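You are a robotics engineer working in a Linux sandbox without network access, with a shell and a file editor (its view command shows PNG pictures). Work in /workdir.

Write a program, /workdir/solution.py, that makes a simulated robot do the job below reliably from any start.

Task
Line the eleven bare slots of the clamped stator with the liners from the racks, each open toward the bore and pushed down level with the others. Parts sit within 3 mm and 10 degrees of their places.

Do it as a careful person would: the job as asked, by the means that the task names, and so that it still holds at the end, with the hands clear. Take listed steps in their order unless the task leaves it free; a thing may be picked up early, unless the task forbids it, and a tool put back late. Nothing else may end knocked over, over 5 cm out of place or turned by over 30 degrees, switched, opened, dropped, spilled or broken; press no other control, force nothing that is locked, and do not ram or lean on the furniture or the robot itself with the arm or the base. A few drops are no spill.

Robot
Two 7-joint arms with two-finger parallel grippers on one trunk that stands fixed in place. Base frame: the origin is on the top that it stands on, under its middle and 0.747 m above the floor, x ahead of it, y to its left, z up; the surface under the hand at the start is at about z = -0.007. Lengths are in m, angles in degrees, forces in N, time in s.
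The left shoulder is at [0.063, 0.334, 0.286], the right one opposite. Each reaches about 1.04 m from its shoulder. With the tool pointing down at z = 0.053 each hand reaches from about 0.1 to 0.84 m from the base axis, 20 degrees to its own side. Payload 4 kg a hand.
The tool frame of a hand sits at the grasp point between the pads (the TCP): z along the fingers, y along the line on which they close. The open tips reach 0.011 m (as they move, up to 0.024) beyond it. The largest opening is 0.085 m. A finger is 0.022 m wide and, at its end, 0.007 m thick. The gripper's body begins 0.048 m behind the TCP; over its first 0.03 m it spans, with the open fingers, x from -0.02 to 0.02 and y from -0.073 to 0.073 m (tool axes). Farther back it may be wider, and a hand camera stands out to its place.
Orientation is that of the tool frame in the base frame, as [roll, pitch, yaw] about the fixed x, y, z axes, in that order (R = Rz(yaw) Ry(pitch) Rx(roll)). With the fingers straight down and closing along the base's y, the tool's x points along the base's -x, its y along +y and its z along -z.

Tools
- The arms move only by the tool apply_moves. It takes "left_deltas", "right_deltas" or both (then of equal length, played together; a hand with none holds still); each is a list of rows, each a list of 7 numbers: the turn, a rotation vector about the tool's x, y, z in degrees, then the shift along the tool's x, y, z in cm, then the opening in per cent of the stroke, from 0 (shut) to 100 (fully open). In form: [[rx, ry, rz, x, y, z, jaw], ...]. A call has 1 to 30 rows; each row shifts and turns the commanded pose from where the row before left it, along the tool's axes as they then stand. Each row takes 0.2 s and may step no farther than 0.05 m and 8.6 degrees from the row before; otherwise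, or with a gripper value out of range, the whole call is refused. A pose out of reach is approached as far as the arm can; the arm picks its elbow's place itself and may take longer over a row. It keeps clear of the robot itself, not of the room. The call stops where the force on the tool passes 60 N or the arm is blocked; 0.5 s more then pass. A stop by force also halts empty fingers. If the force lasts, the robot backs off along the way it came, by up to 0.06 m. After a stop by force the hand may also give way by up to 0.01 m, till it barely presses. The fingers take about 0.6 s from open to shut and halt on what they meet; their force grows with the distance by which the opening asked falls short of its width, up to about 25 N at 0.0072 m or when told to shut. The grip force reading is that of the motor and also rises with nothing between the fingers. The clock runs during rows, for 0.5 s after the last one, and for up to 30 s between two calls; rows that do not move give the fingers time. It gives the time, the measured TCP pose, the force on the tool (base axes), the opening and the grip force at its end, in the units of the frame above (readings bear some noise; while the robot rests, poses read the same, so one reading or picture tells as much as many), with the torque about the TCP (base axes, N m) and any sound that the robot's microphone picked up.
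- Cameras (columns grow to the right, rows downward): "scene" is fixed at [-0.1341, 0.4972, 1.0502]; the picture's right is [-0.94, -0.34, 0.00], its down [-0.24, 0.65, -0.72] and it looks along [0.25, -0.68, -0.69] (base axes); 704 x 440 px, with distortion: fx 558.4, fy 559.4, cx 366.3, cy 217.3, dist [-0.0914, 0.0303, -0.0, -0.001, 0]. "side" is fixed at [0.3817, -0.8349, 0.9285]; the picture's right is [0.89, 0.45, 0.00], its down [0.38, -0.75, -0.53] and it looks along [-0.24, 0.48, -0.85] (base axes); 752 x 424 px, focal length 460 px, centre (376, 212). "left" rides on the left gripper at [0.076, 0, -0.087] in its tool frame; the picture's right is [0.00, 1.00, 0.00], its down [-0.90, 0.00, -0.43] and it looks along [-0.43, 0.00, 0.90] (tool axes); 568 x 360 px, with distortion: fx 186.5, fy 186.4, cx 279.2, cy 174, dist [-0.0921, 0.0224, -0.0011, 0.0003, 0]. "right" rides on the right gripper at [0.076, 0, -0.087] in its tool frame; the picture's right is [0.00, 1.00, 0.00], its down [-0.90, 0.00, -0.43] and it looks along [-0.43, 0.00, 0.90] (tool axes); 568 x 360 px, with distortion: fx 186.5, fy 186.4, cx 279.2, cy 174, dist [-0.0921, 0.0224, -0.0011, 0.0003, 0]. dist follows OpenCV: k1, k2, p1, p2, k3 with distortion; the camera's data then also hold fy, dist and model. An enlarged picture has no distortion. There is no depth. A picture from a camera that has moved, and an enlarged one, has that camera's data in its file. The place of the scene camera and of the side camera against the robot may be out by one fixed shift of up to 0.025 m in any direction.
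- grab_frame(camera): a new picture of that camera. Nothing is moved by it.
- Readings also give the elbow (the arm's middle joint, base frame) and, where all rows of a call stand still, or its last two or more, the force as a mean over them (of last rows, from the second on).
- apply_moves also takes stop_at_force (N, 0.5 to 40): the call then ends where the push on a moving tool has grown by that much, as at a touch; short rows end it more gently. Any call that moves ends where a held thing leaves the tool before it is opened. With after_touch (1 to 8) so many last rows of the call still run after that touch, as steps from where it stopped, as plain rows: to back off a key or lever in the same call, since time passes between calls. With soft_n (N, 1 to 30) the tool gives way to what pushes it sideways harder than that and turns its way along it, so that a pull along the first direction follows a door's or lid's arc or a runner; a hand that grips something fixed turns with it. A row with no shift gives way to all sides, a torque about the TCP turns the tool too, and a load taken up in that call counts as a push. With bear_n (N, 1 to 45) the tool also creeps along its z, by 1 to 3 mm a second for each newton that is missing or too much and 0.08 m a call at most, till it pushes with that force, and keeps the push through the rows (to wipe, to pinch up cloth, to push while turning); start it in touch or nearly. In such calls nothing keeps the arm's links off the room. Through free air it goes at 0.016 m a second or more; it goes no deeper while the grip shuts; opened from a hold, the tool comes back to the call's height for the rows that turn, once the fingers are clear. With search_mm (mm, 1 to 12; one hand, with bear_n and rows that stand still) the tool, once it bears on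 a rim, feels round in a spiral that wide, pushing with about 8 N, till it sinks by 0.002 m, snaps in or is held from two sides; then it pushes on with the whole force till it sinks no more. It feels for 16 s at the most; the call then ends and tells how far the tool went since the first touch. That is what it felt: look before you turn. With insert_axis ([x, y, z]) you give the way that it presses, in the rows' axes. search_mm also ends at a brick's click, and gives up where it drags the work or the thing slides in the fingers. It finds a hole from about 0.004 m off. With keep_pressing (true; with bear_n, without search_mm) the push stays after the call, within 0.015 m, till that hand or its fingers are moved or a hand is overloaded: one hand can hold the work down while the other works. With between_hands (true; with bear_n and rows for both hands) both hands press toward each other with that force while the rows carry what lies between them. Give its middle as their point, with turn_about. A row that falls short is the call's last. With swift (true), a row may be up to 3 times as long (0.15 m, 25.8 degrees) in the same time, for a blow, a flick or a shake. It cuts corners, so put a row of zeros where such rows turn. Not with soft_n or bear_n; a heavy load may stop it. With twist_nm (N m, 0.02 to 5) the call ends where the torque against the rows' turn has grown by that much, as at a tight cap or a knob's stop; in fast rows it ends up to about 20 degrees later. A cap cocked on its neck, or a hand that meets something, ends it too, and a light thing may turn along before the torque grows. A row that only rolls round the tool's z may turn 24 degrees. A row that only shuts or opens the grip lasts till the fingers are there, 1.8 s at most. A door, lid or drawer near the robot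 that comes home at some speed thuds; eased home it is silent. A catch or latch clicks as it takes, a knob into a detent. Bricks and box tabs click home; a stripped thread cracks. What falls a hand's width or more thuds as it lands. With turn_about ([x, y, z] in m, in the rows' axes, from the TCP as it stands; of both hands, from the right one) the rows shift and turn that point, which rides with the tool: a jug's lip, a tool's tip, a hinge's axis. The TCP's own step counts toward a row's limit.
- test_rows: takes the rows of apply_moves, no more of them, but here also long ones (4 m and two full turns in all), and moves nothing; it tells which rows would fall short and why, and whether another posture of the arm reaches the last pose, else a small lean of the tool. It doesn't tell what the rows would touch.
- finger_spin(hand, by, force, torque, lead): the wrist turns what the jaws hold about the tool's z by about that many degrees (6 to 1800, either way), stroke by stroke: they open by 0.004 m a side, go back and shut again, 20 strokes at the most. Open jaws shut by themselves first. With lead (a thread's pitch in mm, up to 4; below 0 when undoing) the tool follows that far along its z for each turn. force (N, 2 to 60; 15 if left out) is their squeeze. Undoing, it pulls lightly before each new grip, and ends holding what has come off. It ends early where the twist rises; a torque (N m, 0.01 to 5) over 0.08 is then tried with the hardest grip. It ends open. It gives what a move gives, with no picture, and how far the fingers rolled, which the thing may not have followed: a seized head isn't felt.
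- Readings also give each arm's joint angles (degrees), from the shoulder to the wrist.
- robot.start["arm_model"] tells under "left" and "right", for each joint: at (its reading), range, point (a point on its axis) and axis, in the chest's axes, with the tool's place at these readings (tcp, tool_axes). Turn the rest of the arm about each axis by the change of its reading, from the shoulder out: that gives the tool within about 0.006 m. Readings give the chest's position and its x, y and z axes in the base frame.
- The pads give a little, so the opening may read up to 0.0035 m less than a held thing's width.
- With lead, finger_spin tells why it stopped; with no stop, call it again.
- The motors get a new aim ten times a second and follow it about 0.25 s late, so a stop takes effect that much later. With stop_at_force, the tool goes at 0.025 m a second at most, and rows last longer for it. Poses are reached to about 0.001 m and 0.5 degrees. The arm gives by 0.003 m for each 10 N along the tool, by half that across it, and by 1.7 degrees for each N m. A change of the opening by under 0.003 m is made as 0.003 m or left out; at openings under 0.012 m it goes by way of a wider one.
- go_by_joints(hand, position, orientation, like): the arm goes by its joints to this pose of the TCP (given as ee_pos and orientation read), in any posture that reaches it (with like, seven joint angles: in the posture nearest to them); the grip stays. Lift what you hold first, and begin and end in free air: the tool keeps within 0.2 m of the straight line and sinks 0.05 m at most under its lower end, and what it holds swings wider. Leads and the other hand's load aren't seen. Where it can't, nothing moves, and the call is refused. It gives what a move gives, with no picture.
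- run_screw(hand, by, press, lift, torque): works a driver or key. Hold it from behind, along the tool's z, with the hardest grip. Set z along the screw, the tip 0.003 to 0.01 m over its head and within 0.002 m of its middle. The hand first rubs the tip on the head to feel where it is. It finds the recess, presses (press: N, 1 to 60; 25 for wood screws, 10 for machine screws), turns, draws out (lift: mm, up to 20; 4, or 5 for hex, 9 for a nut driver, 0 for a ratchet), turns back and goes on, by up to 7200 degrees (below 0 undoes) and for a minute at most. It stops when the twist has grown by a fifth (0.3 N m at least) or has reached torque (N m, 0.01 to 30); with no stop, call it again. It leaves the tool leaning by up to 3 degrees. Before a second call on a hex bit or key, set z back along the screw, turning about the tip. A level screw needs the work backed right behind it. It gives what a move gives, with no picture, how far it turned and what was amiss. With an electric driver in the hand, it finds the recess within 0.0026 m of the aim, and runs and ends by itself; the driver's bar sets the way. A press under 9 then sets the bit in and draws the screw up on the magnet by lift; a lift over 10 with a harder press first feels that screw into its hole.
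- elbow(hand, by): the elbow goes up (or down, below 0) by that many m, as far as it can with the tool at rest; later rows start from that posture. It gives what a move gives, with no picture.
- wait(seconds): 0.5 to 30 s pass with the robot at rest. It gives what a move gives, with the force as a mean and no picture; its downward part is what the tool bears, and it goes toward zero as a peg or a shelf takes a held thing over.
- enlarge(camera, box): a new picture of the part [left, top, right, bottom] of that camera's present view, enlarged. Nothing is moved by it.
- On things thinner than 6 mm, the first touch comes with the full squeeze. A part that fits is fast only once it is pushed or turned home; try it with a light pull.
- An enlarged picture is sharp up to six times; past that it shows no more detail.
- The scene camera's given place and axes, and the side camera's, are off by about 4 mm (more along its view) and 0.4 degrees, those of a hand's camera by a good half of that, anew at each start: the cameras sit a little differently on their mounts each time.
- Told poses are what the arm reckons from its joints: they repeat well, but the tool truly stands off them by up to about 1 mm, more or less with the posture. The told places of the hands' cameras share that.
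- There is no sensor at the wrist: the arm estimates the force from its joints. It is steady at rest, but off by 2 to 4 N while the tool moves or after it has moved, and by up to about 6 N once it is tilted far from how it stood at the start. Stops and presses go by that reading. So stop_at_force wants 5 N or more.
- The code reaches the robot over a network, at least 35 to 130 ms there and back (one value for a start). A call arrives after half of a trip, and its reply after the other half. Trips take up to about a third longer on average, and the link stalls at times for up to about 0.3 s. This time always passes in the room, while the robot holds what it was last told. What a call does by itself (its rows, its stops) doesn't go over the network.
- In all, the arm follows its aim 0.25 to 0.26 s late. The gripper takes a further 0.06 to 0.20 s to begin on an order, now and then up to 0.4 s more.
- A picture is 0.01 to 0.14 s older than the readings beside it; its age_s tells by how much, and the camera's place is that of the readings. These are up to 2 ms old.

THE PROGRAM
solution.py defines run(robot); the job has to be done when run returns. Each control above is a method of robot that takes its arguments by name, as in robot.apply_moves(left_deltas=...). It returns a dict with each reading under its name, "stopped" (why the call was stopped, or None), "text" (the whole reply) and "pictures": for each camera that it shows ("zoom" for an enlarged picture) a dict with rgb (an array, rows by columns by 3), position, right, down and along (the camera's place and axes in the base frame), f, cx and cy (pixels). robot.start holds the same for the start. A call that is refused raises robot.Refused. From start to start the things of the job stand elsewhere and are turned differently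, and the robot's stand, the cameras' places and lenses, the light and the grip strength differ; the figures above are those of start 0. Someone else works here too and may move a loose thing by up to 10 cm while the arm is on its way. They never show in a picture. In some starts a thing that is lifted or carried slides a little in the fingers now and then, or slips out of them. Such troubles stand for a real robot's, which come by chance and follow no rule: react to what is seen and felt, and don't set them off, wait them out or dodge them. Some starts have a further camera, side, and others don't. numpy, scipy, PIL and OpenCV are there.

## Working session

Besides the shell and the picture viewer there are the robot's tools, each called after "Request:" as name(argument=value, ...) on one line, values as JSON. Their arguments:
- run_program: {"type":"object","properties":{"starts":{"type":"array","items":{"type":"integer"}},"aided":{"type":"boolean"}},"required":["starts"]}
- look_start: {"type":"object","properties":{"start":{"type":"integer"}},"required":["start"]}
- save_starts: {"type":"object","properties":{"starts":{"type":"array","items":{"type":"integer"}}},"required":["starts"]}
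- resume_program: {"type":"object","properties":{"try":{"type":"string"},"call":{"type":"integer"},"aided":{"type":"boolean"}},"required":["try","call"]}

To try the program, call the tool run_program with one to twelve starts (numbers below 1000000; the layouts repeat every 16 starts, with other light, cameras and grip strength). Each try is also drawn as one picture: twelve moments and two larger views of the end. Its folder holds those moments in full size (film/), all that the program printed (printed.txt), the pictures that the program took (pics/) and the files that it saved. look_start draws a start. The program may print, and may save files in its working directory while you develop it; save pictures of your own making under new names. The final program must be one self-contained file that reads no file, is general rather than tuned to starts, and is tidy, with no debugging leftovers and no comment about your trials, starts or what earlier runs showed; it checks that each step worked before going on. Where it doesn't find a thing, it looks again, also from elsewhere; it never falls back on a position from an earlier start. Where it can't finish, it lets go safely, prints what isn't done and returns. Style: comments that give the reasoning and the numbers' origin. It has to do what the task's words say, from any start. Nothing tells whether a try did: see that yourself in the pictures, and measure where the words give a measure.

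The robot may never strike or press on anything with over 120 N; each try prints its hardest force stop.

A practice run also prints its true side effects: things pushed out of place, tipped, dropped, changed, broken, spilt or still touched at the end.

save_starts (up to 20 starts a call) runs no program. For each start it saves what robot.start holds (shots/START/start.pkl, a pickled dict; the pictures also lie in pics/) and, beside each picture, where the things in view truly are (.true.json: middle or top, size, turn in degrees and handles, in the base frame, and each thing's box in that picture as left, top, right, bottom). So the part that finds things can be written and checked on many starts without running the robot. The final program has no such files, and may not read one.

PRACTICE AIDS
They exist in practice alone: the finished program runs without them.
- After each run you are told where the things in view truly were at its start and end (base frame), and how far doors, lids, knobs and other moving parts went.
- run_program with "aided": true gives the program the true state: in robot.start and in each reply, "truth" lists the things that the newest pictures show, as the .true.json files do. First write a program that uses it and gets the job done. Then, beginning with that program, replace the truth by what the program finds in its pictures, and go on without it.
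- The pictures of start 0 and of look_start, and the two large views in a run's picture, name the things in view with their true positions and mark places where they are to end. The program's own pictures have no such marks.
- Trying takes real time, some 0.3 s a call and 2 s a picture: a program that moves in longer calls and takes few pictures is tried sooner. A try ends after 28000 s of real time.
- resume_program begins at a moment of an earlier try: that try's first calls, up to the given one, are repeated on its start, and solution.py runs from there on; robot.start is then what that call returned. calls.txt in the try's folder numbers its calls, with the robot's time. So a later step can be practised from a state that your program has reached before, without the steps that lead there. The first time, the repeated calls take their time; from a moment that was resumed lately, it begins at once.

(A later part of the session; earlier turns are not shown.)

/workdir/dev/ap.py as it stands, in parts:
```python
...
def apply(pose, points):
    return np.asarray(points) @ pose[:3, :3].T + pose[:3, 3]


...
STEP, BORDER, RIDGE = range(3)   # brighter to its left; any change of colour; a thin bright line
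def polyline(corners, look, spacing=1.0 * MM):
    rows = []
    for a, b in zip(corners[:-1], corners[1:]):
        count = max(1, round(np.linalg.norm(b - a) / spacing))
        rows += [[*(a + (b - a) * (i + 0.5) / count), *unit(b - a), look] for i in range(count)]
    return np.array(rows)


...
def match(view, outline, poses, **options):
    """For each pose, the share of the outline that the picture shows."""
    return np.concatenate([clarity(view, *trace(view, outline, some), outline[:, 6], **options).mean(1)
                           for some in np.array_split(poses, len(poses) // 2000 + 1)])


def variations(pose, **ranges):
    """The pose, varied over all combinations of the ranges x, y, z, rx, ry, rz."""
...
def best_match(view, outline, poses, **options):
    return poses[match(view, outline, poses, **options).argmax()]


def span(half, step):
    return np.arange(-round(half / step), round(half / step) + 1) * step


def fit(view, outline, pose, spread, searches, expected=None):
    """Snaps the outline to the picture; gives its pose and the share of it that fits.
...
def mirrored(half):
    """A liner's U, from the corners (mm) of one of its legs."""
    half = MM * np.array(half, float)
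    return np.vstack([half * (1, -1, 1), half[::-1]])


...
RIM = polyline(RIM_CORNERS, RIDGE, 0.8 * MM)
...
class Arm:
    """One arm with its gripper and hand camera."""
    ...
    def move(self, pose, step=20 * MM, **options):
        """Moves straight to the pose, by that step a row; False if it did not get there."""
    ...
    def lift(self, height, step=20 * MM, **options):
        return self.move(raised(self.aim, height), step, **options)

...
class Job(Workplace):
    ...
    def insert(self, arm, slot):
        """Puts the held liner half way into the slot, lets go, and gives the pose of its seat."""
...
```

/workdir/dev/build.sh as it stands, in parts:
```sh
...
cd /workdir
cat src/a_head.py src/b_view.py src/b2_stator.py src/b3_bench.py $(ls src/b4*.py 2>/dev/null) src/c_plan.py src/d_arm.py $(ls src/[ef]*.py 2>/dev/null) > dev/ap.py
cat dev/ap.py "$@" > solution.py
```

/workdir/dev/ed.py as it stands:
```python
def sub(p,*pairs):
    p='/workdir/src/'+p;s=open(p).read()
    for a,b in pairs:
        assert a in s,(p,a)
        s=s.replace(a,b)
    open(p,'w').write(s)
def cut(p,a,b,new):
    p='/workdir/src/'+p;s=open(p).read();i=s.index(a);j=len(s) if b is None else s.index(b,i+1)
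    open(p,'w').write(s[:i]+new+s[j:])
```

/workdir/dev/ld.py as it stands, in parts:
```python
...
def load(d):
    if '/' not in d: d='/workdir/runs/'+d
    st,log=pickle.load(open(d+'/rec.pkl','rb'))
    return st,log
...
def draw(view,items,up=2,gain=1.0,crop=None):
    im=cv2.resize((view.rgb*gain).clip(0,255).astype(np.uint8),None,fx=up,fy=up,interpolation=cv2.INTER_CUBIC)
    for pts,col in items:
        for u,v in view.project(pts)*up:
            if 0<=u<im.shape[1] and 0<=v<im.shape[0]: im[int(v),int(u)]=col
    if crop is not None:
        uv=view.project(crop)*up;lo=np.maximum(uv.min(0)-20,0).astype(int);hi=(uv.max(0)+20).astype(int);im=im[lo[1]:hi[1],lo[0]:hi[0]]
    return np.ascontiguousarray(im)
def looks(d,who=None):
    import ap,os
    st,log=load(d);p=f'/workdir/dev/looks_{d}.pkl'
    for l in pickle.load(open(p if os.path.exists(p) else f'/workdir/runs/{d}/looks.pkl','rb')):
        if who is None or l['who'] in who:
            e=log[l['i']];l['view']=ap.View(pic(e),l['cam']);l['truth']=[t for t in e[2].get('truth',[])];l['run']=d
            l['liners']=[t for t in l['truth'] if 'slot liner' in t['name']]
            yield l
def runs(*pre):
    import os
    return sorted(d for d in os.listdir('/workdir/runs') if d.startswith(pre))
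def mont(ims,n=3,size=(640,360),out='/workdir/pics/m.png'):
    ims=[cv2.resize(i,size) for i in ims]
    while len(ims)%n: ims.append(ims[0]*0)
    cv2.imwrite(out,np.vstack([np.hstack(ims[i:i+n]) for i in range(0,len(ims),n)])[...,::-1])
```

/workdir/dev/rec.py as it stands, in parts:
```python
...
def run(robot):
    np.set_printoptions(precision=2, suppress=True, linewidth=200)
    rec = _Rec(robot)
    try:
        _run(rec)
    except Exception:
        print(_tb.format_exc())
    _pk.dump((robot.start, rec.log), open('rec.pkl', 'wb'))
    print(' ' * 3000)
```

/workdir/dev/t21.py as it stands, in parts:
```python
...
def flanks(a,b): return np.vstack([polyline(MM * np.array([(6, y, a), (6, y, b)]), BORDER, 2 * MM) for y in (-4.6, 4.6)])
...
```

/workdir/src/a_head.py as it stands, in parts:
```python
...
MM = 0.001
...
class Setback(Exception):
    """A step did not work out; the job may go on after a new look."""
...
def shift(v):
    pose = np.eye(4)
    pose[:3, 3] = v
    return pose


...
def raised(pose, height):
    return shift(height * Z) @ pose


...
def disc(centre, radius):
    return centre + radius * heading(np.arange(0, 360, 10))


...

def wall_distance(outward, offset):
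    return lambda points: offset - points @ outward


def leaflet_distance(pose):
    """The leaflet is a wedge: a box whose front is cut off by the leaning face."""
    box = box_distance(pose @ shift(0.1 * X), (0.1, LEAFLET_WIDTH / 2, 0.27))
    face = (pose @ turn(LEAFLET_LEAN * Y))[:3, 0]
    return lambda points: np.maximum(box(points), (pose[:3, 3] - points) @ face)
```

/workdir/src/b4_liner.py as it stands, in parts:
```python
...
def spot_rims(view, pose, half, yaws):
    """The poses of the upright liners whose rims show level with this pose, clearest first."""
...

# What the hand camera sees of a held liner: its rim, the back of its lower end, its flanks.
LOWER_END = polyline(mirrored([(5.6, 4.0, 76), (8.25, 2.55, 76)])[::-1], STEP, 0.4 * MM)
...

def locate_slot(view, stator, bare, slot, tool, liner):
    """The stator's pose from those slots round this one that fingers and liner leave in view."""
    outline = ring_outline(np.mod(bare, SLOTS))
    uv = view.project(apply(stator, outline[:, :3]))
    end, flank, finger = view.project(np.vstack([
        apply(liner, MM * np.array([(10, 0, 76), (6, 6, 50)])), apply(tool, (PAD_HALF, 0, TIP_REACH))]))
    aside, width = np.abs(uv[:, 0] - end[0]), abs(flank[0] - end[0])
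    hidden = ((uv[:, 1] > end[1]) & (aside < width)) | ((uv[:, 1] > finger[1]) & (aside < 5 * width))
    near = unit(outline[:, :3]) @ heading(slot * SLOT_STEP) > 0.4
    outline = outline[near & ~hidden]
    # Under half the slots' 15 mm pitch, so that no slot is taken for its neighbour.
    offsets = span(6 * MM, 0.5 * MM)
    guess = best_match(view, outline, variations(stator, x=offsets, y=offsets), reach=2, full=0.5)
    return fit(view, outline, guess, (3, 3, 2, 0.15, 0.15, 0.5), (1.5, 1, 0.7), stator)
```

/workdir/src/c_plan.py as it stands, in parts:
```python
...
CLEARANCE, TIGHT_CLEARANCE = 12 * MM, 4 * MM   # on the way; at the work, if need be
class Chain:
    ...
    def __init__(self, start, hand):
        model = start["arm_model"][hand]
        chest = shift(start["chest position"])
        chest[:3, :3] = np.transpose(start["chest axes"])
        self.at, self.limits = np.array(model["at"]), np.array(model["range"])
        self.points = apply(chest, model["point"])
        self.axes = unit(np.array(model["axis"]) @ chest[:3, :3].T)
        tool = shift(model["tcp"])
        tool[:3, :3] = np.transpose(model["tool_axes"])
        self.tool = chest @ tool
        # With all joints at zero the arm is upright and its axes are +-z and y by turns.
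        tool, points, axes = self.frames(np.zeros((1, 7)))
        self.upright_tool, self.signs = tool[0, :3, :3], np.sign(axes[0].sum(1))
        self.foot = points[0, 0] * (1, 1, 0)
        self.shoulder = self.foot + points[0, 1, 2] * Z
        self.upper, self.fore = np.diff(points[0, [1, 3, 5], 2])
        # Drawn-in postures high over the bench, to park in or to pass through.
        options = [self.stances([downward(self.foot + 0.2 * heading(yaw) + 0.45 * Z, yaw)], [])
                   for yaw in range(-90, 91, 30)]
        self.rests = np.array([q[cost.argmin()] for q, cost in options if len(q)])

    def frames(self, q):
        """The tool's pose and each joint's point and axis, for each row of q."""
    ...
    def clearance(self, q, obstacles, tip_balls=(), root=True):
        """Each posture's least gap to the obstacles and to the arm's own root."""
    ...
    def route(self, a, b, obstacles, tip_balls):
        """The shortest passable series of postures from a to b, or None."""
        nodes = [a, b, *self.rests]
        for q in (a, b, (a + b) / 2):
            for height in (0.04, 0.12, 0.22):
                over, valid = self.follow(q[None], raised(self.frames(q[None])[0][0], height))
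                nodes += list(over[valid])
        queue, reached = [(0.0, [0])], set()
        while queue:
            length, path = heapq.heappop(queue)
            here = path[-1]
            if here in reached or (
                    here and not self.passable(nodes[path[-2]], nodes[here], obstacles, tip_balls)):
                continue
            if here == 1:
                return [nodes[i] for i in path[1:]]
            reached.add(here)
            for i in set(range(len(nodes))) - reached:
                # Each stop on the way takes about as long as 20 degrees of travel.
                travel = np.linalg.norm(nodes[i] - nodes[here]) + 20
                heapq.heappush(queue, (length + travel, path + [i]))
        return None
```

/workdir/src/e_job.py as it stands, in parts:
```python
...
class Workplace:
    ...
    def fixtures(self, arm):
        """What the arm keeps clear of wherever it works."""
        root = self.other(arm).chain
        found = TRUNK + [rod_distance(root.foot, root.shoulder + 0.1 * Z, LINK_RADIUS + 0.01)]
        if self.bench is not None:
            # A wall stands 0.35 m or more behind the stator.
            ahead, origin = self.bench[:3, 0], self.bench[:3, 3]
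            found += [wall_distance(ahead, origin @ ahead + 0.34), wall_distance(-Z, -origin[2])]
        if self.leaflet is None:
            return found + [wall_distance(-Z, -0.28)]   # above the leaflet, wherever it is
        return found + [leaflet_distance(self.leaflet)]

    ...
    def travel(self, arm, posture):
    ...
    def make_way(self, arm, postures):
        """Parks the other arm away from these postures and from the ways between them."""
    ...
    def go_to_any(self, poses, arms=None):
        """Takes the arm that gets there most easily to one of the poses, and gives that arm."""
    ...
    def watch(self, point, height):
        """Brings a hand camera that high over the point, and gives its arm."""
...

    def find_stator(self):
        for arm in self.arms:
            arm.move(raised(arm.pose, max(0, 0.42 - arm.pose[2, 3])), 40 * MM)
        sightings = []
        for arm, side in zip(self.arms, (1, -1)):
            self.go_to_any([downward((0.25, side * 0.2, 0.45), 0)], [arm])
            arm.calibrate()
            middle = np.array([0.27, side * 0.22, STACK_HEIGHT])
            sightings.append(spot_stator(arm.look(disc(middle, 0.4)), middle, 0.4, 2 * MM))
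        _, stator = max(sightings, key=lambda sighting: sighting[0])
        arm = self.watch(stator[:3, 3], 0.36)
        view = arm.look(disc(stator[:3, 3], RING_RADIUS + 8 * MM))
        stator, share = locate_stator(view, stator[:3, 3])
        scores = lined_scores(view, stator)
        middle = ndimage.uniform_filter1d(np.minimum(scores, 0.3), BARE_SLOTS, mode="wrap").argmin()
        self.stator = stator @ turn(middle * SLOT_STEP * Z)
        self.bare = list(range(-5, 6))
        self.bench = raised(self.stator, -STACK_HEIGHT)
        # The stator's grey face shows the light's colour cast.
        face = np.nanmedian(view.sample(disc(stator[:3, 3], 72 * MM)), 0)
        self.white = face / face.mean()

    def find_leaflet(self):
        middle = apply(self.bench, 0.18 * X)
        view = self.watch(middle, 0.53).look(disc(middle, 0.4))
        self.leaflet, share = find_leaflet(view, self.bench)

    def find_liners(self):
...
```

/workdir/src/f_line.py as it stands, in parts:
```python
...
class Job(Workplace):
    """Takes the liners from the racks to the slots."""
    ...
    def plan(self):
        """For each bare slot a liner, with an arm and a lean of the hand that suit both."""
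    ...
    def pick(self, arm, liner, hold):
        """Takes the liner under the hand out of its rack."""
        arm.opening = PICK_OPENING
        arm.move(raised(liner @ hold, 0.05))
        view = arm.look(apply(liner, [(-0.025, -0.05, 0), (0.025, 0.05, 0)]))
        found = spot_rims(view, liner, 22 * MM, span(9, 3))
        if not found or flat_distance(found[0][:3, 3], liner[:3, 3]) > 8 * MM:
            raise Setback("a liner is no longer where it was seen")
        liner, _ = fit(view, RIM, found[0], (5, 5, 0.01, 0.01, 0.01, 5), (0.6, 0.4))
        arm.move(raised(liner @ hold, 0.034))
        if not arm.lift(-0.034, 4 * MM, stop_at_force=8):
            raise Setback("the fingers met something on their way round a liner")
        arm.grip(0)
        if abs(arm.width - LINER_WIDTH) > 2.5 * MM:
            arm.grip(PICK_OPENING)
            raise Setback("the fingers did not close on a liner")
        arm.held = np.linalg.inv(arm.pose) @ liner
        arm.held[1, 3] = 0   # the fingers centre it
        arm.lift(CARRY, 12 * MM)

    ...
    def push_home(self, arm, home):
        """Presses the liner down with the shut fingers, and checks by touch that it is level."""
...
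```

View /workdir/pics/m.png

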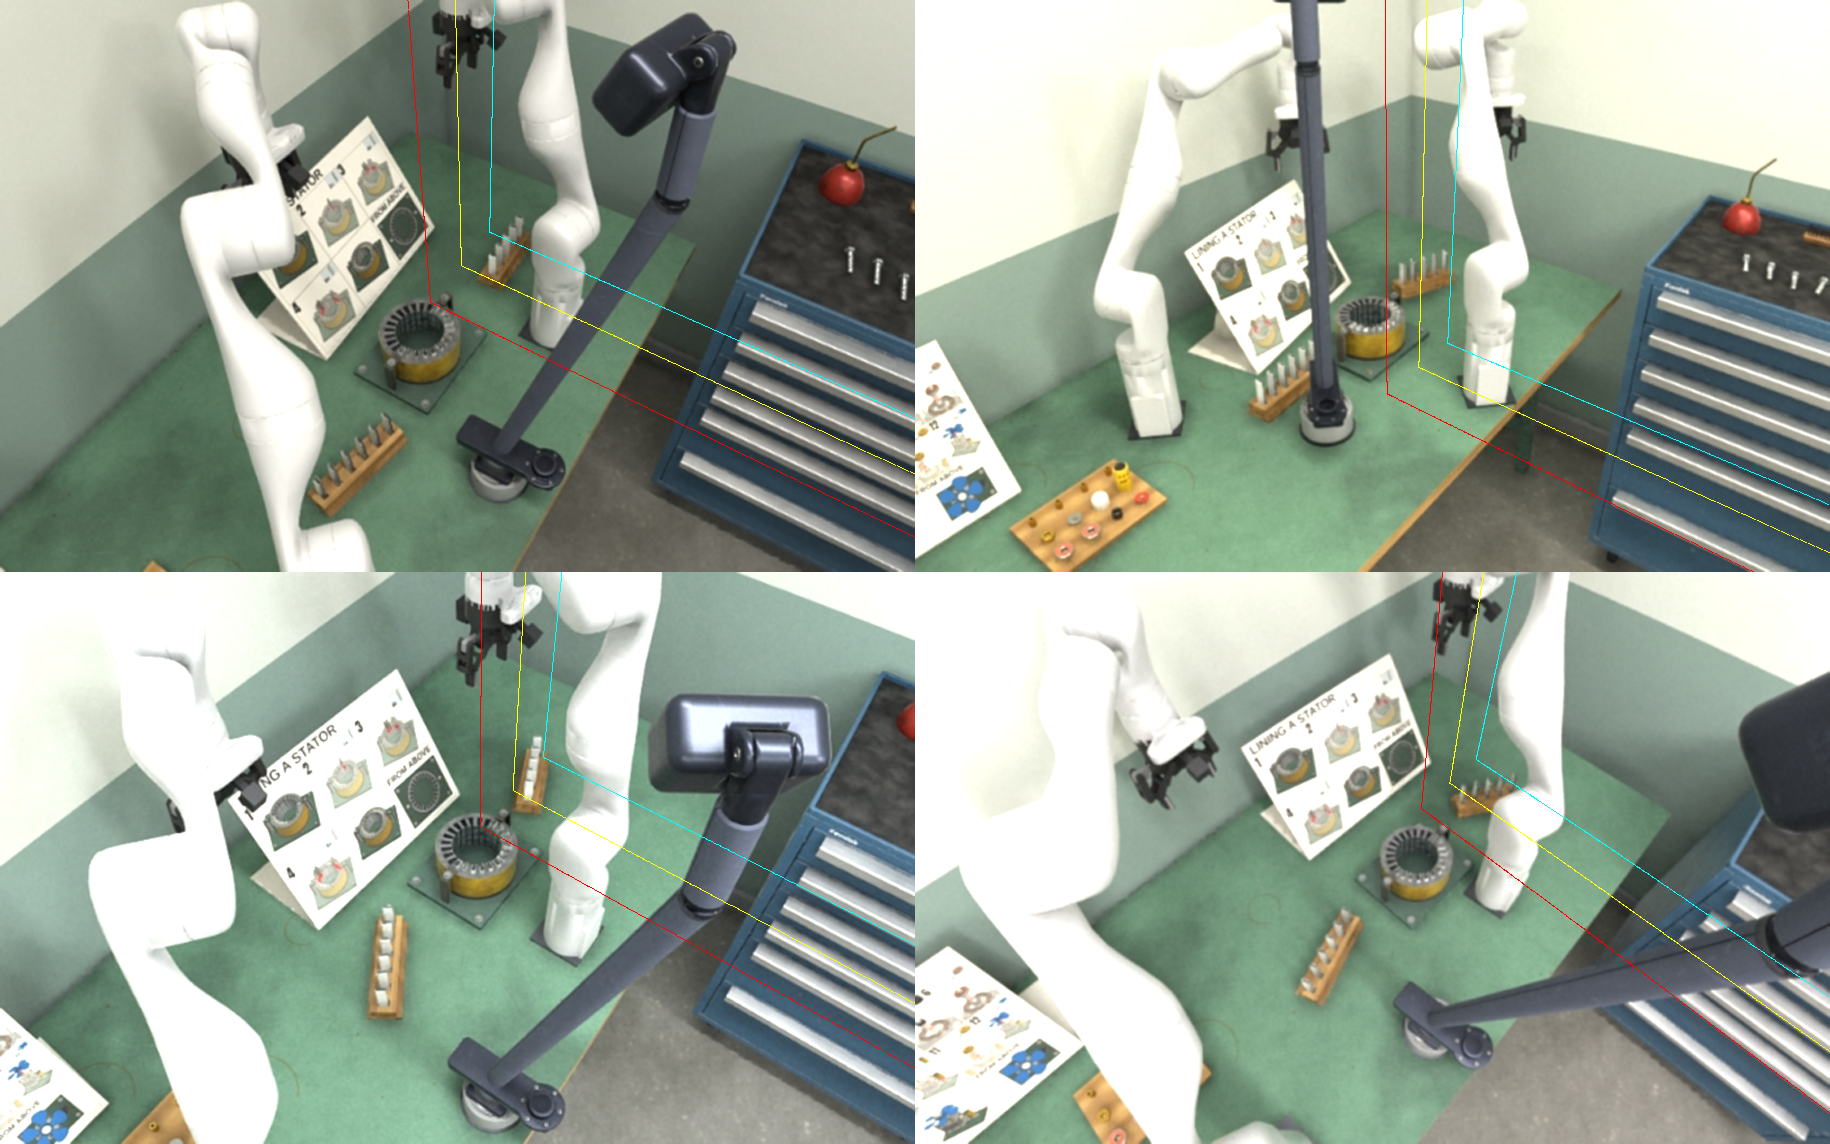

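```bash
cd /workdir && cat > dev/t24.py <<'E'
import sys;sys.path.insert(0,'dev')
from ld import *
from ap import *
np.set_printoptions(precision=3,suppress=True,linewidth=200)
ims=[]
for d in ['013_start17','013_start27']:
    st,log=load(d)
    k=[i for i,e in enumerate(log) if isinstance(e[2],dict) and e[2].get('stopped') and 'left the tool' in e[2]['stopped']][0]
    h=log[k][1]['hand']
    B=next(looks(d,['find_leaflet']))['job']['bench'];Bi=np.linalg.inv(B)
    for i in range(k-3,k+1):
        r=log[i][2];print(i,log[i][0],r.get('time'),r['who'][-3:],apply(Bi,r[h+'_ee_pos']),list(r['pictures']))
    for l in looks(d,['find_liners']):
        if l['i']>k:
            T=[t for t in l['liners'] if t['tilt']>20]
            if T and len(ims)<(2 if d[-2:]=='17' else 4):
                print(l['i'],T[0],apply(Bi,T[0]['centre']));ims.append(draw(l['view'],[],1))
mont(ims,2,(568,400))
E
python dev/t24.py
```

```text
141 apply_moves 228.0 ['pick', 'lift', 'move'] [ 0.057 -0.29   0.081] []
142 apply_moves 229.3 ['line_slots', 'pick', 'grip'] [ 0.057 -0.291  0.081] []
143 apply_moves 231.7 ['pick', 'lift', 'move'] [ 0.057 -0.291  0.186] []
144 go_by_joints 234.2 ['line_slots', 'travel', 'take_posture'] [ 0.067 -0.138  0.195] []
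148 {'name': 'short slot liner', 'centre': [0.26, -0.028, 0.002], 'size': [0.009, 0.018, 0.076], 'yaw': -129.0, 'tilt': 90, 'foot_top_z': [-0.007, 0.011]} [ 0.058 -0.135  0.009]
150 {'name': 'short slot liner', 'centre': [0.26, -0.028, 0.002], 'size': [0.009, 0.018, 0.076], 'yaw': -129.0, 'tilt': 90, 'foot_top_z': [-0.007, 0.011]} [ 0.058 -0.135  0.009]
76 apply_moves 138.3 ['pick', 'lift', 'move'] [0.071 0.259 0.081] []
77 apply_moves 139.6 ['line_slots', 'pick', 'grip'] [0.071 0.259 0.081] []
78 apply_moves 142.0 ['pick', 'lift', 'move'] [0.072 0.259 0.186] []
79 go_by_joints 145.3 ['line_slots', 'travel', 'take_posture'] [0.056 0.039 0.189] []
83 {'name': 'short slot liner', 'centre': [0.281, -0.007, -0.001], 'size': [0.009, 0.018, 0.076], 'yaw': -163.0, 'tilt': 90, 'foot_top_z': [-0.006, 0.005]} [0.123 0.092 0.003]
85 {'name': 'short slot liner', 'centre': [0.281, -0.007, -0.001], 'size': [0.009, 0.018, 0.076], 'yaw': -163.0, 'tilt': 90, 'foot_top_z': [-0.006, 0.005]} [0.123 0.092 0.003]
```

View /workdir/pics/m.png

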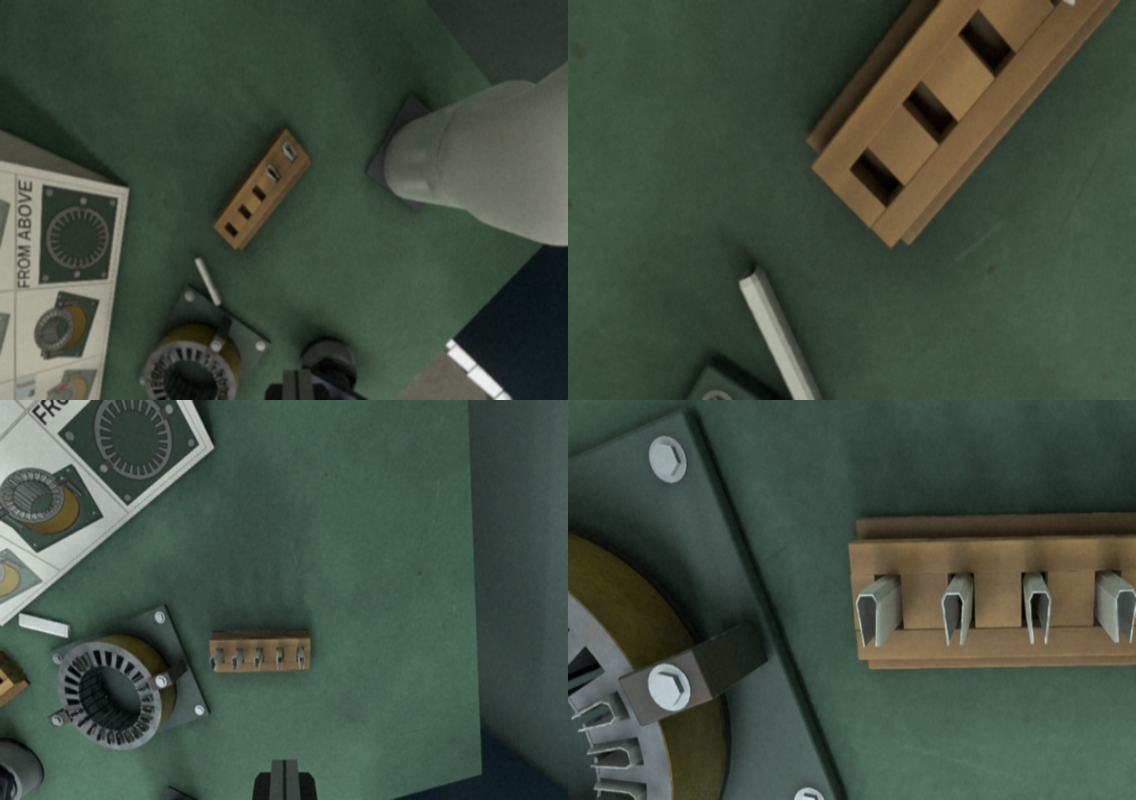

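```bash
cd /workdir && cat > /tmp/e.py <<'E'
import sys;sys.path.insert(0,'dev')
from ed import *
cut('b4_liner.py','# What the hand camera sees of a held','def locate_slot','''def flanks(first, last):
    return np.vstack([polyline(MM * np.array([(6, y, first), (6, y, last)]), BORDER, 2 * MM) for y in (-4.6, 4.6)])


# What the hand camera sees of a liner from behind: a rack hides its foot, the pads its neck.
UPPER_END = np.vstack([RIM[RIM[:, 0] < 5 * MM], polyline(mirrored([(7.85, 2.2, 0)]), BORDER, 0.3 * MM)])
LOWER_END = polyline(mirrored([(5.6, 4.0, 76), (8.25, 2.55, 76)])[::-1], STEP, 0.4 * MM)
STANDING = np.vstack([UPPER_END, flanks(6, 46)])
HELD = np.vstack([UPPER_END, LOWER_END, flanks(28, 72)])


def locate_standing(view, liner):
    """The pose of the upright liner near the expected one, and the share of it that shows."""
    poses = variations(liner, x=span(8 * MM, 0.4 * MM), y=span(8 * MM, 0.3 * MM), rz=span(6, 3))
    scores = match(view, STANDING, poses, reach=2, full=0.3)
    return fit(view, STANDING, poses[scores.argmax()], (5, 5, 0.01, 1, 0.01, 5), (0.8, 0.4))[0], scores.max()


def locate_held(view, liner):
    """The pose of the liner in the fingers, near the expected one, and the share that fits."""
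    # The pads pinch it at its widest line, so it turns about that point and cannot move across.
    pinch = MM * np.array([5.8, 0, 12])
    outline = HELD - np.r_[pinch, 0, 0, 0, 0]
    expected = liner @ shift(pinch)
    guess = best_match(view, outline, variations(
        expected, z=span(14 * MM, 0.5 * MM), ry=span(15, 0.25), rz=span(6, 3)), reach=2, full=0.3)
    pose, share = fit(view, outline, guess, (0.6, 0.2, 0.6, 0.7, 1, 1), (1, 0.6, 0.4), expected)
    return pose @ shift(-pinch), share


''')
cut('f_line.py','        found = spot_rims(view, liner, 22','        arm.move(raised(liner @ hold, 0.034))','''        liner, share = locate_standing(view, liner)
        if share < 0.42:
            raise Setback("a liner is no longer where it was seen")
''')
sub('c_plan.py',('range(-90, 91, 30)','range(-150, 151, 30)'),
('''        queue, reached = [(0.0, [0])], set()
''','''        gaps = self.clearance(np.array(nodes), obstacles, tip_balls)
        if gaps[1] < 0:
            return None
        nodes[2:] = itertools.compress(nodes[2:], gaps[2:] > TIGHT_CLEARANCE)
        queue, reached = [(0.0, [0])], set()
'''))
cut('e_job.py','            # A wall stands 0.35','        if self.leaflet is None','''            # The stator is bolted square to a bench in a corner, 0.43 and 0.73 m from the walls.
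            found.append(lambda points: np.min(
                apply(np.linalg.inv(self.bench), points) * (-1, 1, 1) + (0.41, 0.70, 0), -1))
''')
sub('e_job.py',('wall_distance(-Z, -0.28)','lambda points: points[..., 2] - 0.28'),
('''    def find_stator(self):''','''    def inspect(self, point, radius):
        """Pictures of a place from above and, as far as the arm gets there, from either side."""
        arm = self.watch(point, 0.33)
        middle, views = arm.aim, [arm.look(disc(point, radius))]
        for side in (-1, 1):
            try:
                views.append(self.go_to_any([middle @ shift(side * 0.12 * Y)], [arm]).look(disc(point, radius)))
            except Blocked:
                continue
        return views

    def find_stator(self):'''))
cut('a_head.py','def wall_distance','def leaflet_distance','')
E
python /tmp/e.py
cat >> dev/tr.py <<'E'

import copy as _copy, inspect as _inspect
_look, LOOKS = Arm.look, []
def look(self, *a, **k):
    v = _look(self, *a, **k); f = _inspect.currentframe().f_back
    loc = {k: x for k, x in f.f_locals.items() if isinstance(x, (np.ndarray, int, float))}
    job = f.f_locals.get('self', self)
    LOOKS.append(dict(i=len(self.robot.log) - 1, who=f.f_code.co_name, hand=self.hand, cam=v.pose, mount=self.camera, tool=self.pose, loc=loc,
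                      job={k: _copy.deepcopy(x) for k, x in vars(job).items() if k in ('stator', 'bench', 'leaflet', 'white', 'racks', 'liners', 'bare')}))
    return v
Arm.look = look
E
sed -i "s/^    print(' ' \* 3000)/    _pk.dump(LOOKS, open('looks.pkl', 'wb'))\n&/" dev/rec.py
cat > dev/drop.py <<'E'

# ---- dev: gather pictures of fallen liners
def run(robot):
    job = Job(robot)
    job.find_stator(); job.find_leaflet(); job.find_liners()
    rng = np.random.default_rng(int(abs(job.stator[0, 3]) * 1e5))
    for n, (arm, hold, liner, over_rack, slot, over_slot) in enumerate(job.plan()):
        try:
            job.make_way(arm, [over_rack, over_slot])
            job.travel(arm, over_rack)
            job.pick(arm, liner, hold)
            if n in (0, 1, 3):
                job.travel(arm, over_slot); job.push_home(arm, job.insert(arm, slot)); job.bare.remove(slot); continue
            t = min(1, rng.uniform(0.3, 1.1))
            job.travel(arm, over_rack + max(0, t - .15) * (over_slot - over_rack))
            arm.held = None; arm.opening = 0.016
            arm.move(arm.chain.frames((over_rack + t * (over_slot - over_rack))[None])[0][0], 10 * MM)
            p = arm.pose[:3, 3].copy(); p[2] = job.bench[2, 3]
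            job.inspect(p, 0.16)
            print(n, t, apply(np.linalg.inv(job.bench), p))
        except Setback as s:
            print(s); arm.lift(max(0, 0.2 - arm.aim[2, 3]))
E
dev/build.sh dev/tr.py dev/drop.py dev/rec.py && python -c "import solution"
```

```text
(no output)
```

Request:
run_program(starts=[8,17,21,23,27], aided=true)

```text
start 8: the program ran to its end; ended at 321 s after 215 calls; force stops 0; side effects: none; picture: runs/014_start8/film.png
truly, at the start (base frame, m): short slot liner middle [0.073, -0.058, 0.046], turned -31.0 degrees; short slot liner middle [0.1, -0.075, 0.046], turned -31.0 degrees; short slot liner middle [0.127, -0.091, 0.046], turned -31.0 degrees; short slot liner middle [0.155, -0.107, 0.046], turned -31.0 degrees; short slot liner middle [0.182, -0.124, 0.046], turned -31.0 degrees; short slot liner middle [0.21, -0.14, 0.046], turned -31.0 degrees; short slot liner middle [0.492, -0.441, 0.046], turned -82.0 degrees; short slot liner middle [0.496, -0.472, 0.046], turned -82.0 degrees; short slot liner middle [0.5, -0.504, 0.046], turned -82.0 degrees; short slot liner middle [0.505, -0.536, 0.046], turned -82.0 degrees; short slot liner middle [0.509, -0.567, 0.046], turned -82.0 degrees; lining leaflet middle [0.588, -0.165, 0.132], turned -51.0 degrees; short liner rack middle [0.5, -0.504, 0.015], turned -82.0 degrees
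truly, at the end (base frame, m): short slot liner middle [0.071, -0.128, 0.013], turned -31.0 degrees; short slot liner middle [0.227, -0.155, 0.013], turned -35.0 degrees; short slot liner middle [0.257, -0.188, 0.035], turned -6.0 degrees; short slot liner middle [0.275, -0.153, 0.004], turned 156.0 degrees; short slot liner middle [0.258, -0.125, 0.004], turned 157.0 degrees; short slot liner middle [0.355, -0.254, 0.05], turned -35.0 degrees; short slot liner middle [0.56, -0.448, 0.007], turned -40.0 degrees; short slot liner middle [0.467, -0.287, 0.004], turned 66.0 degrees; short slot liner middle [0.424, -0.345, 0.05], turned -88.0 degrees; short slot liner middle [0.471, -0.346, 0.004], turned 129.0 degrees; short slot liner middle [0.474, -0.39, 0.006], turned -101.0 degrees; lining leaflet middle [0.588, -0.165, 0.132], turned -51.0 degrees; long liner rack middle [0.141, -0.099, 0.015], turned -31.0 degrees; short liner rack middle [0.5, -0.504, 0.015], turned -82.0 degrees

start 17: the program ran to its end; ended at 330 s after 214 calls; force stops 0; side effects: none; picture: runs/014_start17/film.png
truly, at the start (base frame, m): short slot liner middle [0.195, 0.431, 0.039], turned -77.0 degrees; short slot liner middle [0.203, 0.4, 0.039], turned -77.0 degrees; short slot liner middle [0.21, 0.368, 0.039], turned -77.0 degrees; short slot liner middle [0.218, 0.337, 0.039], turned -77.0 degrees; short slot liner middle [0.225, 0.306, 0.039], turned -77.0 degrees; short slot liner middle [0.232, 0.275, 0.039], turned -77.0 degrees; short slot liner middle [0.257, -0.12, 0.039], turned -104.0 degrees; short slot liner middle [0.249, -0.151, 0.039], turned -104.0 degrees; short slot liner middle [0.241, -0.182, 0.039], turned -104.0 degrees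; short slot liner middle [0.233, -0.213, 0.039], turned -104.0 degrees; short slot liner middle [0.225, -0.244, 0.039], turned -104.0 degrees; lining leaflet middle [0.485, 0.135, 0.126], turned -82.0 degrees; short liner rack middle [0.241, -0.182, 0.008], turned -104.0 degrees; long liner rack middle [0.214, 0.353, 0.008], turned -77.0 degrees; yellow capacitor middle [0.345, 0.713, 0.031], turned -96.0 degrees; long brass nut middle [0.395, 0.707, 0.011], turned -96.0 degrees
truly, at the end (base frame, m): short slot liner middle [0.308, 0.354, 0.002], turned -70.0 degrees; short slot liner middle [0.327, 0.29, 0.002], turned -70.0 degrees; short slot liner middle [0.272, 0.122, 0.043], turned -81.0 degrees; short slot liner middle [0.242, 0.199, 0.043], turned -3.0 degrees; short slot liner middle [0.263, 0.224, 0.007], turned -76.0 degrees; short slot liner middle [0.272, 0.107, 0.043], turned -98.0 degrees; short slot liner middle [0.269, 0.092, 0.043], turned -111.0 degrees; short slot liner middle [0.317, -0.114, 0.002], turned -107.0 degrees; short slot liner middle [0.295, -0.083, -0.003], turned 70.0 degrees; short slot liner middle [0.256, -0.135, 0.061], turned -120.0 degrees; short slot liner middle [0.276, -0.078, 0.005], turned -111.0 degrees; lining leaflet middle [0.485, 0.135, 0.126], turned -82.0 degrees; short liner rack middle [0.241, -0.182, 0.008], turned -104.0 degrees; long liner rack middle [0.214, 0.353, 0.008], turned -76.0 degrees

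start 21: the program ran to its end; ended at 322 s after 192 calls; force stops 0; side effects: none; picture: runs/014_start21/film.png
truly, at the start (base frame, m): short slot liner middle [0.226, 0.053, 0.046], turned -60.0 degrees; short slot liner middle [0.242, 0.026, 0.046], turned -60.0 degrees; short slot liner middle [0.258, -0.002, 0.046], turned -60.0 degrees; short slot liner middle [0.274, -0.029, 0.046], turned -60.0 degrees; short slot liner middle [0.291, -0.057, 0.046], turned -60.0 degrees; short slot liner middle [0.307, -0.085, 0.046], turned -60.0 degrees; short slot liner middle [0.22, -0.538, 0.046], turned -69.0 degrees; short slot liner middle [0.232, -0.567, 0.046], turned -69.0 degrees; short slot liner middle [0.243, -0.597, 0.046], turned -69.0 degrees; short slot liner middle [0.254, -0.627, 0.046], turned -69.0 degrees; short slot liner middle [0.266, -0.657, 0.046], turned -69.0 degrees; lining leaflet middle [0.539, -0.149, 0.133], turned -73.0 degrees; short liner rack middle [0.243, -0.597, 0.015], turned -69.0 degrees; long liner rack middle [0.266, -0.016, 0.015], turned -60.0 degrees
truly, at the end (base frame, m): short slot liner middle [0.303, -0.151, 0.015], turned -9.0 degrees; short slot liner middle [0.242, -0.06, 0.004], turned -144.0 degrees; short slot liner middle [0.337, -0.138, 0.004], turned 148.0 degrees; short slot liner middle [0.38, -0.251, 0.013], turned 165.0 degrees; short slot liner middle [0.338, -0.276, 0.05], turned -70.0 degrees; short slot liner middle [0.343, -0.209, 0.016], turned -87.0 degrees; short slot liner middle [0.341, -0.305, 0.05], turned -99.0 degrees; short slot liner middle [0.395, -0.385, 0.004], turned 8.0 degrees; short slot liner middle [0.38, -0.453, 0.009], turned -100.0 degrees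; short slot liner middle [0.379, -0.497, 0.009], turned -98.0 degrees; short slot liner middle [0.365, -0.578, 0.009], turned -87.0 degrees; short liner rack middle [0.243, -0.597, 0.015], turned -69.0 degrees; long liner rack middle [0.266, -0.016, 0.015], turned -60.0 degrees; lining leaflet middle [0.539, -0.149, 0.133], turned -73.0 degrees

start 23: the program ran to its end; ended at 350 s after 214 calls; force stops 0; side effects: none; picture: runs/014_start23/film.png
truly, at the start (base frame, m): short slot liner middle [0.515, 0.412, 0.04], turned -137.0 degrees; short slot liner middle [0.492, 0.39, 0.04], turned -137.0 degrees; short slot liner middle [0.468, 0.367, 0.04], turned -137.0 degrees; short slot liner middle [0.445, 0.345, 0.04], turned -137.0 degrees; short slot liner middle [0.422, 0.323, 0.04], turned -137.0 degrees; short slot liner middle [0.399, 0.301, 0.04], turned -137.0 degrees; short slot liner middle [0.193, -0.073, 0.04], turned -158.0 degrees; short slot liner middle [0.164, -0.085, 0.04], turned -158.0 degrees; short slot liner middle [0.134, -0.097, 0.04], turned -158.0 degrees; short slot liner middle [0.104, -0.108, 0.04], turned -158.0 degrees; short slot liner middle [0.075, -0.12, 0.04], turned -158.0 degrees; lining leaflet middle [0.495, 0.035, 0.126], turned -127.0 degrees; long liner rack middle [0.457, 0.356, 0.009], turned -137.0 degrees; red fibre washer middle [0.688, 0.59, 0.012], turned -131.0 degrees; yellow capacitor middle [0.725, 0.557, 0.032], turned -131.0 degrees; short liner rack middle [0.134, -0.097, 0.009], turned -158.0 degrees
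truly, at the end (base frame, m): short slot liner middle [0.449, 0.239, 0.01], turned -70.0 degrees; short slot liner middle [0.516, 0.298, 0.003], turned -131.0 degrees; short slot liner middle [0.435, 0.213, 0.004], turned 176.0 degrees; short slot liner middle [0.447, 0.215, -0.002], turned 28.0 degrees; short slot liner middle [0.33, 0.112, 0.044], turned -115.0 degrees; short slot liner middle [0.323, 0.1, 0.044], turned -131.0 degrees; short slot liner middle [0.312, 0.089, 0.044], turned -146.0 degrees; short slot liner middle [0.324, 0.008, -0.002], turned -14.0 degrees; short slot liner middle [0.233, -0.022, -0.002], turned 120.0 degrees; short slot liner middle [0.134, -0.035, -0.002], turned -75.0 degrees; short slot liner middle [0.218, -0.046, 0.01], turned -161.0 degrees; lining leaflet middle [0.495, 0.035, 0.126], turned -127.0 degrees; short liner rack middle [0.134, -0.097, 0.009], turned -158.0 degrees; long liner rack middle [0.456, 0.356, 0.009], turned -137.0 degrees

start 27: the program ran to its end; ended at 367 s after 218 calls; force stops 0; side effects: none; picture: runs/014_start27/film.png
truly, at the start (base frame, m): short slot liner middle [0.038, 0.112, 0.041], turned -30.0 degrees; short slot liner middle [0.066, 0.096, 0.041], turned -30.0 degrees; short slot liner middle [0.094, 0.08, 0.041], turned -30.0 degrees; short slot liner middle [0.121, 0.064, 0.041], turned -30.0 degrees; short slot liner middle [0.149, 0.048, 0.041], turned -30.0 degrees; short slot liner middle [0.177, 0.032, 0.041], turned -30.0 degrees; short slot liner middle [0.392, -0.277, 0.041], turned -59.0 degrees; short slot liner middle [0.409, -0.304, 0.041], turned -59.0 degrees; short slot liner middle [0.425, -0.331, 0.041], turned -59.0 degrees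; short slot liner middle [0.442, -0.359, 0.041], turned -59.0 degrees; short slot liner middle [0.458, -0.386, 0.041], turned -59.0 degrees; lining leaflet middle [0.476, 0.027, 0.128], turned -31.0 degrees; short liner rack middle [0.425, -0.331, 0.01], turned -59.0 degrees
truly, at the end (base frame, m): short slot liner middle [0.201, 0.08, -0.001], turned -148.0 degrees; short slot liner middle [0.22, -0.024, 0.012], turned 21.0 degrees; short slot liner middle [0.23, 0.035, 0.012], turned -9.0 degrees; short slot liner middle [0.244, 0.021, -0.001], turned 89.0 degrees; short slot liner middle [0.294, -0.108, 0.045], turned -28.0 degrees; short slot liner middle [0.306, -0.118, 0.045], turned -42.0 degrees; short slot liner middle [0.316, -0.129, 0.045], turned -57.0 degrees; short slot liner middle [0.432, -0.205, -0.001], turned 135.0 degrees; short slot liner middle [0.414, -0.187, 0.015], turned -81.0 degrees; short slot liner middle [0.392, -0.22, 0.01], turned 117.0 degrees; short slot liner middle [0.4, -0.214, 0.02], turned -87.0 degrees; lining leaflet middle [0.476, 0.027, 0.128], turned -31.0 degrees; long liner rack middle [0.107, 0.072, 0.01], turned -30.0 degrees; short liner rack middle [0.425, -0.331, 0.01], turned -59.0 degrees; yellow capacitor middle [-0.142, 0.297, 0.033], turned -42.0 degrees; red fibre washer middle [-0.175, 0.26, 0.013], turned -42.0 degrees
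```

```bash
cd /workdir && for d in runs/014*; do echo $d; grep -v -E '^(   held|   settle|   push|[0-9]| *$)' $d/printed.txt | cut -c1-200; done; cat > dev/falls.py <<'E'
import sys;sys.path.insert(0,'/workdir/dev')
from ld import *
from ap import *
np.set_printoptions(precision=2,suppress=True,linewidth=200)
def falls(*pre):
    for d in runs(*pre):
        G=[]
        for l in looks(d,['inspect']):
            if G and np.allclose(G[-1][0]['loc']['point'],l['loc']['point']) and len(G[-1])<3: G[-1].append(l)
            else: G.append([l])
        yield from G
E
cat > dev/t25.py <<'E'
from falls import *
ims=[]
for g in falls('014'):
    ims.append(draw(g[0]['view'],[],1))
    print(len(g),end=' ')
print(ims[0].shape)
mont(ims,8,(250,250))
E
python dev/t25.py
```

```text
runs/014_start17
   !! 132.1 ['move', 'run', 'run', '<module>'] None [1.7, 0.3, -0.2] 0.016 [ 0.25 -0.29 -0.1 ] {'heard': 'thud'}
   !! 190.5 ['move', 'run', 'run', '<module>'] None [1.3, -1.1, 0.7] 0.016 [ 0.48  0.19 -0.19] {'heard': 'thud'}
   !! 208.2 ['move', 'run', 'run', '<module>'] None [-0.6, -0.7, 0.0] 0.016 [0.33 0.29 0.54] {'heard': 'thud'}
   !! 246.3 ['move', 'run', 'run', '<module>'] None [0.8, 0.0, 0.9] 0.016 [-0.59  0.35 -0.29] {'heard': 'thud'}
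   !! 272.0 ['move', 'run', 'run', '<module>'] None [0.8, 1.7, 0.7] 0.016 [-0.29 -0.46 -0.21] {'heard': 'thud'}
   !! 305.6 ['move', 'run', 'run', '<module>'] None [1.7, -0.6, 0.2] 0.016 [ 0.28 -0.17  0.57] {'heard': 'thud'}
runs/014_start21
   !! 54.4 ['take_posture', 'travel', 'run', 'run'] stopped (left hand): the held thing left the tool; the commanded pose is now the measured one [1.5, 2.0, 0.0] 0.0 [-2.96 86.38  6.34] {'stopped (lef
a liner slipped out of the fingers
   !! slid 79 [ 0.96 -0.23 -1.91] err [ 0.88 -0.36 -1.63] 0 2.41361736594323
   !! 202.3 ['move', 'run', 'run', '<module>'] None [0.3, 0.6, -0.4] 0.016 [-0.33  0.47  0.01] {'heard': 'thud'}
   !! 227.5 ['move', 'run', 'run', '<module>'] None [1.0, -0.7, -0.5] 0.016 [-0.3   0.43  0.33] {'heard': 'thud'}
   !! 251.2 ['move', 'run', 'run', '<module>'] None [-1.0, 0.2, -1.8] 0.016 [-0.22  0.69  0.05] {'heard': 'thud'}
   !! 276.3 ['move', 'run', 'run', '<module>'] None [1.0, 2.7, 0.8] 0.016 [-0.4   0.15  0.19] {'heard': 'thud'}
   !! 294.1 ['move', 'run', 'run', '<module>'] None [-1.3, 2.3, 1.4] 0.016 [-0.22  0.01  0.19] {'heard': 'thud'}
   !! 318.2 ['move', 'run', 'run', '<module>'] None [0.2, 3.5, 2.2] 0.016 [-0.61  0.3  -1.27] {'heard': 'thud'}
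runs/014_start23
   !! 142.2 ['move', 'run', 'run', '<module>'] None [-1.0, 0.5, -0.9] 0.016 [-0.21  0.   -0.32] {'heard': 'thud'}
   !! slid 95 [ 2.12  0.29 -0.26] err [ 1.26  0.02 -0.68] 0 -0.5523612787815395
   !! 238.4 ['move', 'run', 'run', '<module>'] None [-0.3, -0.5, 0.3] 0.016 [ 0.04  0.71 -0.31] {'heard': 'thud'}
   !! 260.2 ['move', 'run', 'run', '<module>'] None [0.7, 0.7, -1.1] 0.016 [-0.53  0.29  0.12] {'heard': 'thud'}
   !! 291.2 ['move', 'run', 'run', '<module>'] None [0.7, -0.6, 1.0] 0.016 [-0.13 -0.46  0.28] {'heard': 'thud'}
   !! 318.9 ['move', 'run', 'run', '<module>'] None [0.3, 0.1, -0.9] 0.016 [-0.39 -0.1   0.62] {'heard': 'thud'}
   !! 343.1 ['move', 'run', 'run', '<module>'] None [-1.8, 0.5, -0.8] 0.016 [ 0.11  0.16 -0.52] {'heard': 'thud'}
runs/014_start27
   !! 215.1 ['move', 'run', 'run', '<module>'] None [-0.5, -1.8, 0.3] 0.0158 [-0.29  0.44  0.48] {'heard': 'thud'}
   !! 235.0 ['move', 'run', 'run', '<module>'] None [-1.3, -1.8, 1.1] 0.0158 [-0.76  0.01 -0.47] {'heard': 'thud'}
   !! 281.4 ['move', 'run', 'run', '<module>'] None [-1.0, -1.9, 0.4] 0.0158 [-0.22 -0.3  -0.53] {'heard': 'thud'}
   !! 310.5 ['move', 'run', 'run', '<module>'] None [-2.5, 2.1, 0.3] 0.0158 [-0.49 -0.64 -0.37] {'heard': 'thud'}
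   !! 335.6 ['move', 'run', 'run', '<module>'] None [-1.3, 0.8, 0.2] 0.0158 [ 0.17 -0.19  0.1 ] {'heard': 'thud'}
runs/014_start8
   !! 62.7 ['move', 'lift', 'insert', 'run'] stopped in row 7 (right hand): the force on the tool changed by as much as was asked; the commanded pose now lies on the row's line, as far along as the to
   !! 68.8 ['move', 'lift', 'insert', 'run'] stopped in row 7 (right hand): the force on the tool changed by as much as was asked; the commanded pose now lies on the row's line, as far along as the to
   !! 74.5 ['move', 'lift', 'insert', 'run'] stopped in row 5 (right hand): the force on the tool changed by as much as was asked; the commanded pose now lies on the row's line, as far along as the to
   !! 82.4 ['move', 'lift', 'insert', 'run'] stopped in row 6 (right hand): the force on the tool changed by as much as was asked; the commanded pose now lies on the row's line, as far along as the to
   !! 89.6 ['move', 'lift', 'insert', 'run'] stopped in row 5 (right hand): the force on the tool changed by as much as was asked; the commanded pose now lies on the row's line, as far along as the to
a liner does not go into its slot
   !! slid 73 [ 2.6  -0.22 -0.92] err [ 1.26 -0.14 -1.73] 0 -5.27285338713201
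   !! 146.6 ['move', 'run', 'run', '<module>'] None [1.1, 0.9, 0.1] 0.0161 [ 0.31 -0.24  0.1 ] {'heard': 'thud'}
no free way for the left arm
   !! 173.5 ['move', 'pick', 'run', 'run'] None [0.4, 0.1, 2.0] 0.0179 [ 0.05 -0.24 -0.29] {'heard': 'thud'}
   !! 204.3 ['move', 'run', 'run', '<module>'] None [0.0, 0.4, 0.9] 0.0161 [-0.56 -0.6   0.13] {'heard': 'thud'}
   !! 224.7 ['move', 'run', 'run', '<module>'] None [-1.0, 0.0, 1.8] 0.0161 [0.6  0.37 0.44] {'heard': 'thud'}
   !! 246.0 ['move', 'run', 'run', '<module>'] None [0.2, -1.0, 0.2] 0.0161 [-0.28 -0.09 -0.2 ] {'heard': 'thud'}
   !! 267.4 ['move', 'run', 'run', '<module>'] None [0.8, -2.8, -1.5] 0.0161 [ 0.45 -0.38  0.11] {'heard': 'thud'}
   !! 284.2 ['move', 'run', 'run', '<module>'] None [0.6, -0.4, -0.1] 0.0161 [ 0.48 -0.39  0.39] {'heard': 'thud'}
   !! 314.6 ['move', 'run', 'run', '<module>'] None [-0.5, 0.6, 0.9] 0.0161 [-0.06 -0.2  -0.05] {'heard': 'thud'}
3 3 3 3 3 3 2 2 2 3 3 3 3 2 3 2 3 3 3 3 3 3 3 3 3 3 3 3 3 3 3 3 3 3 3 3 3 2 2 3 (357, 568, 3)
```

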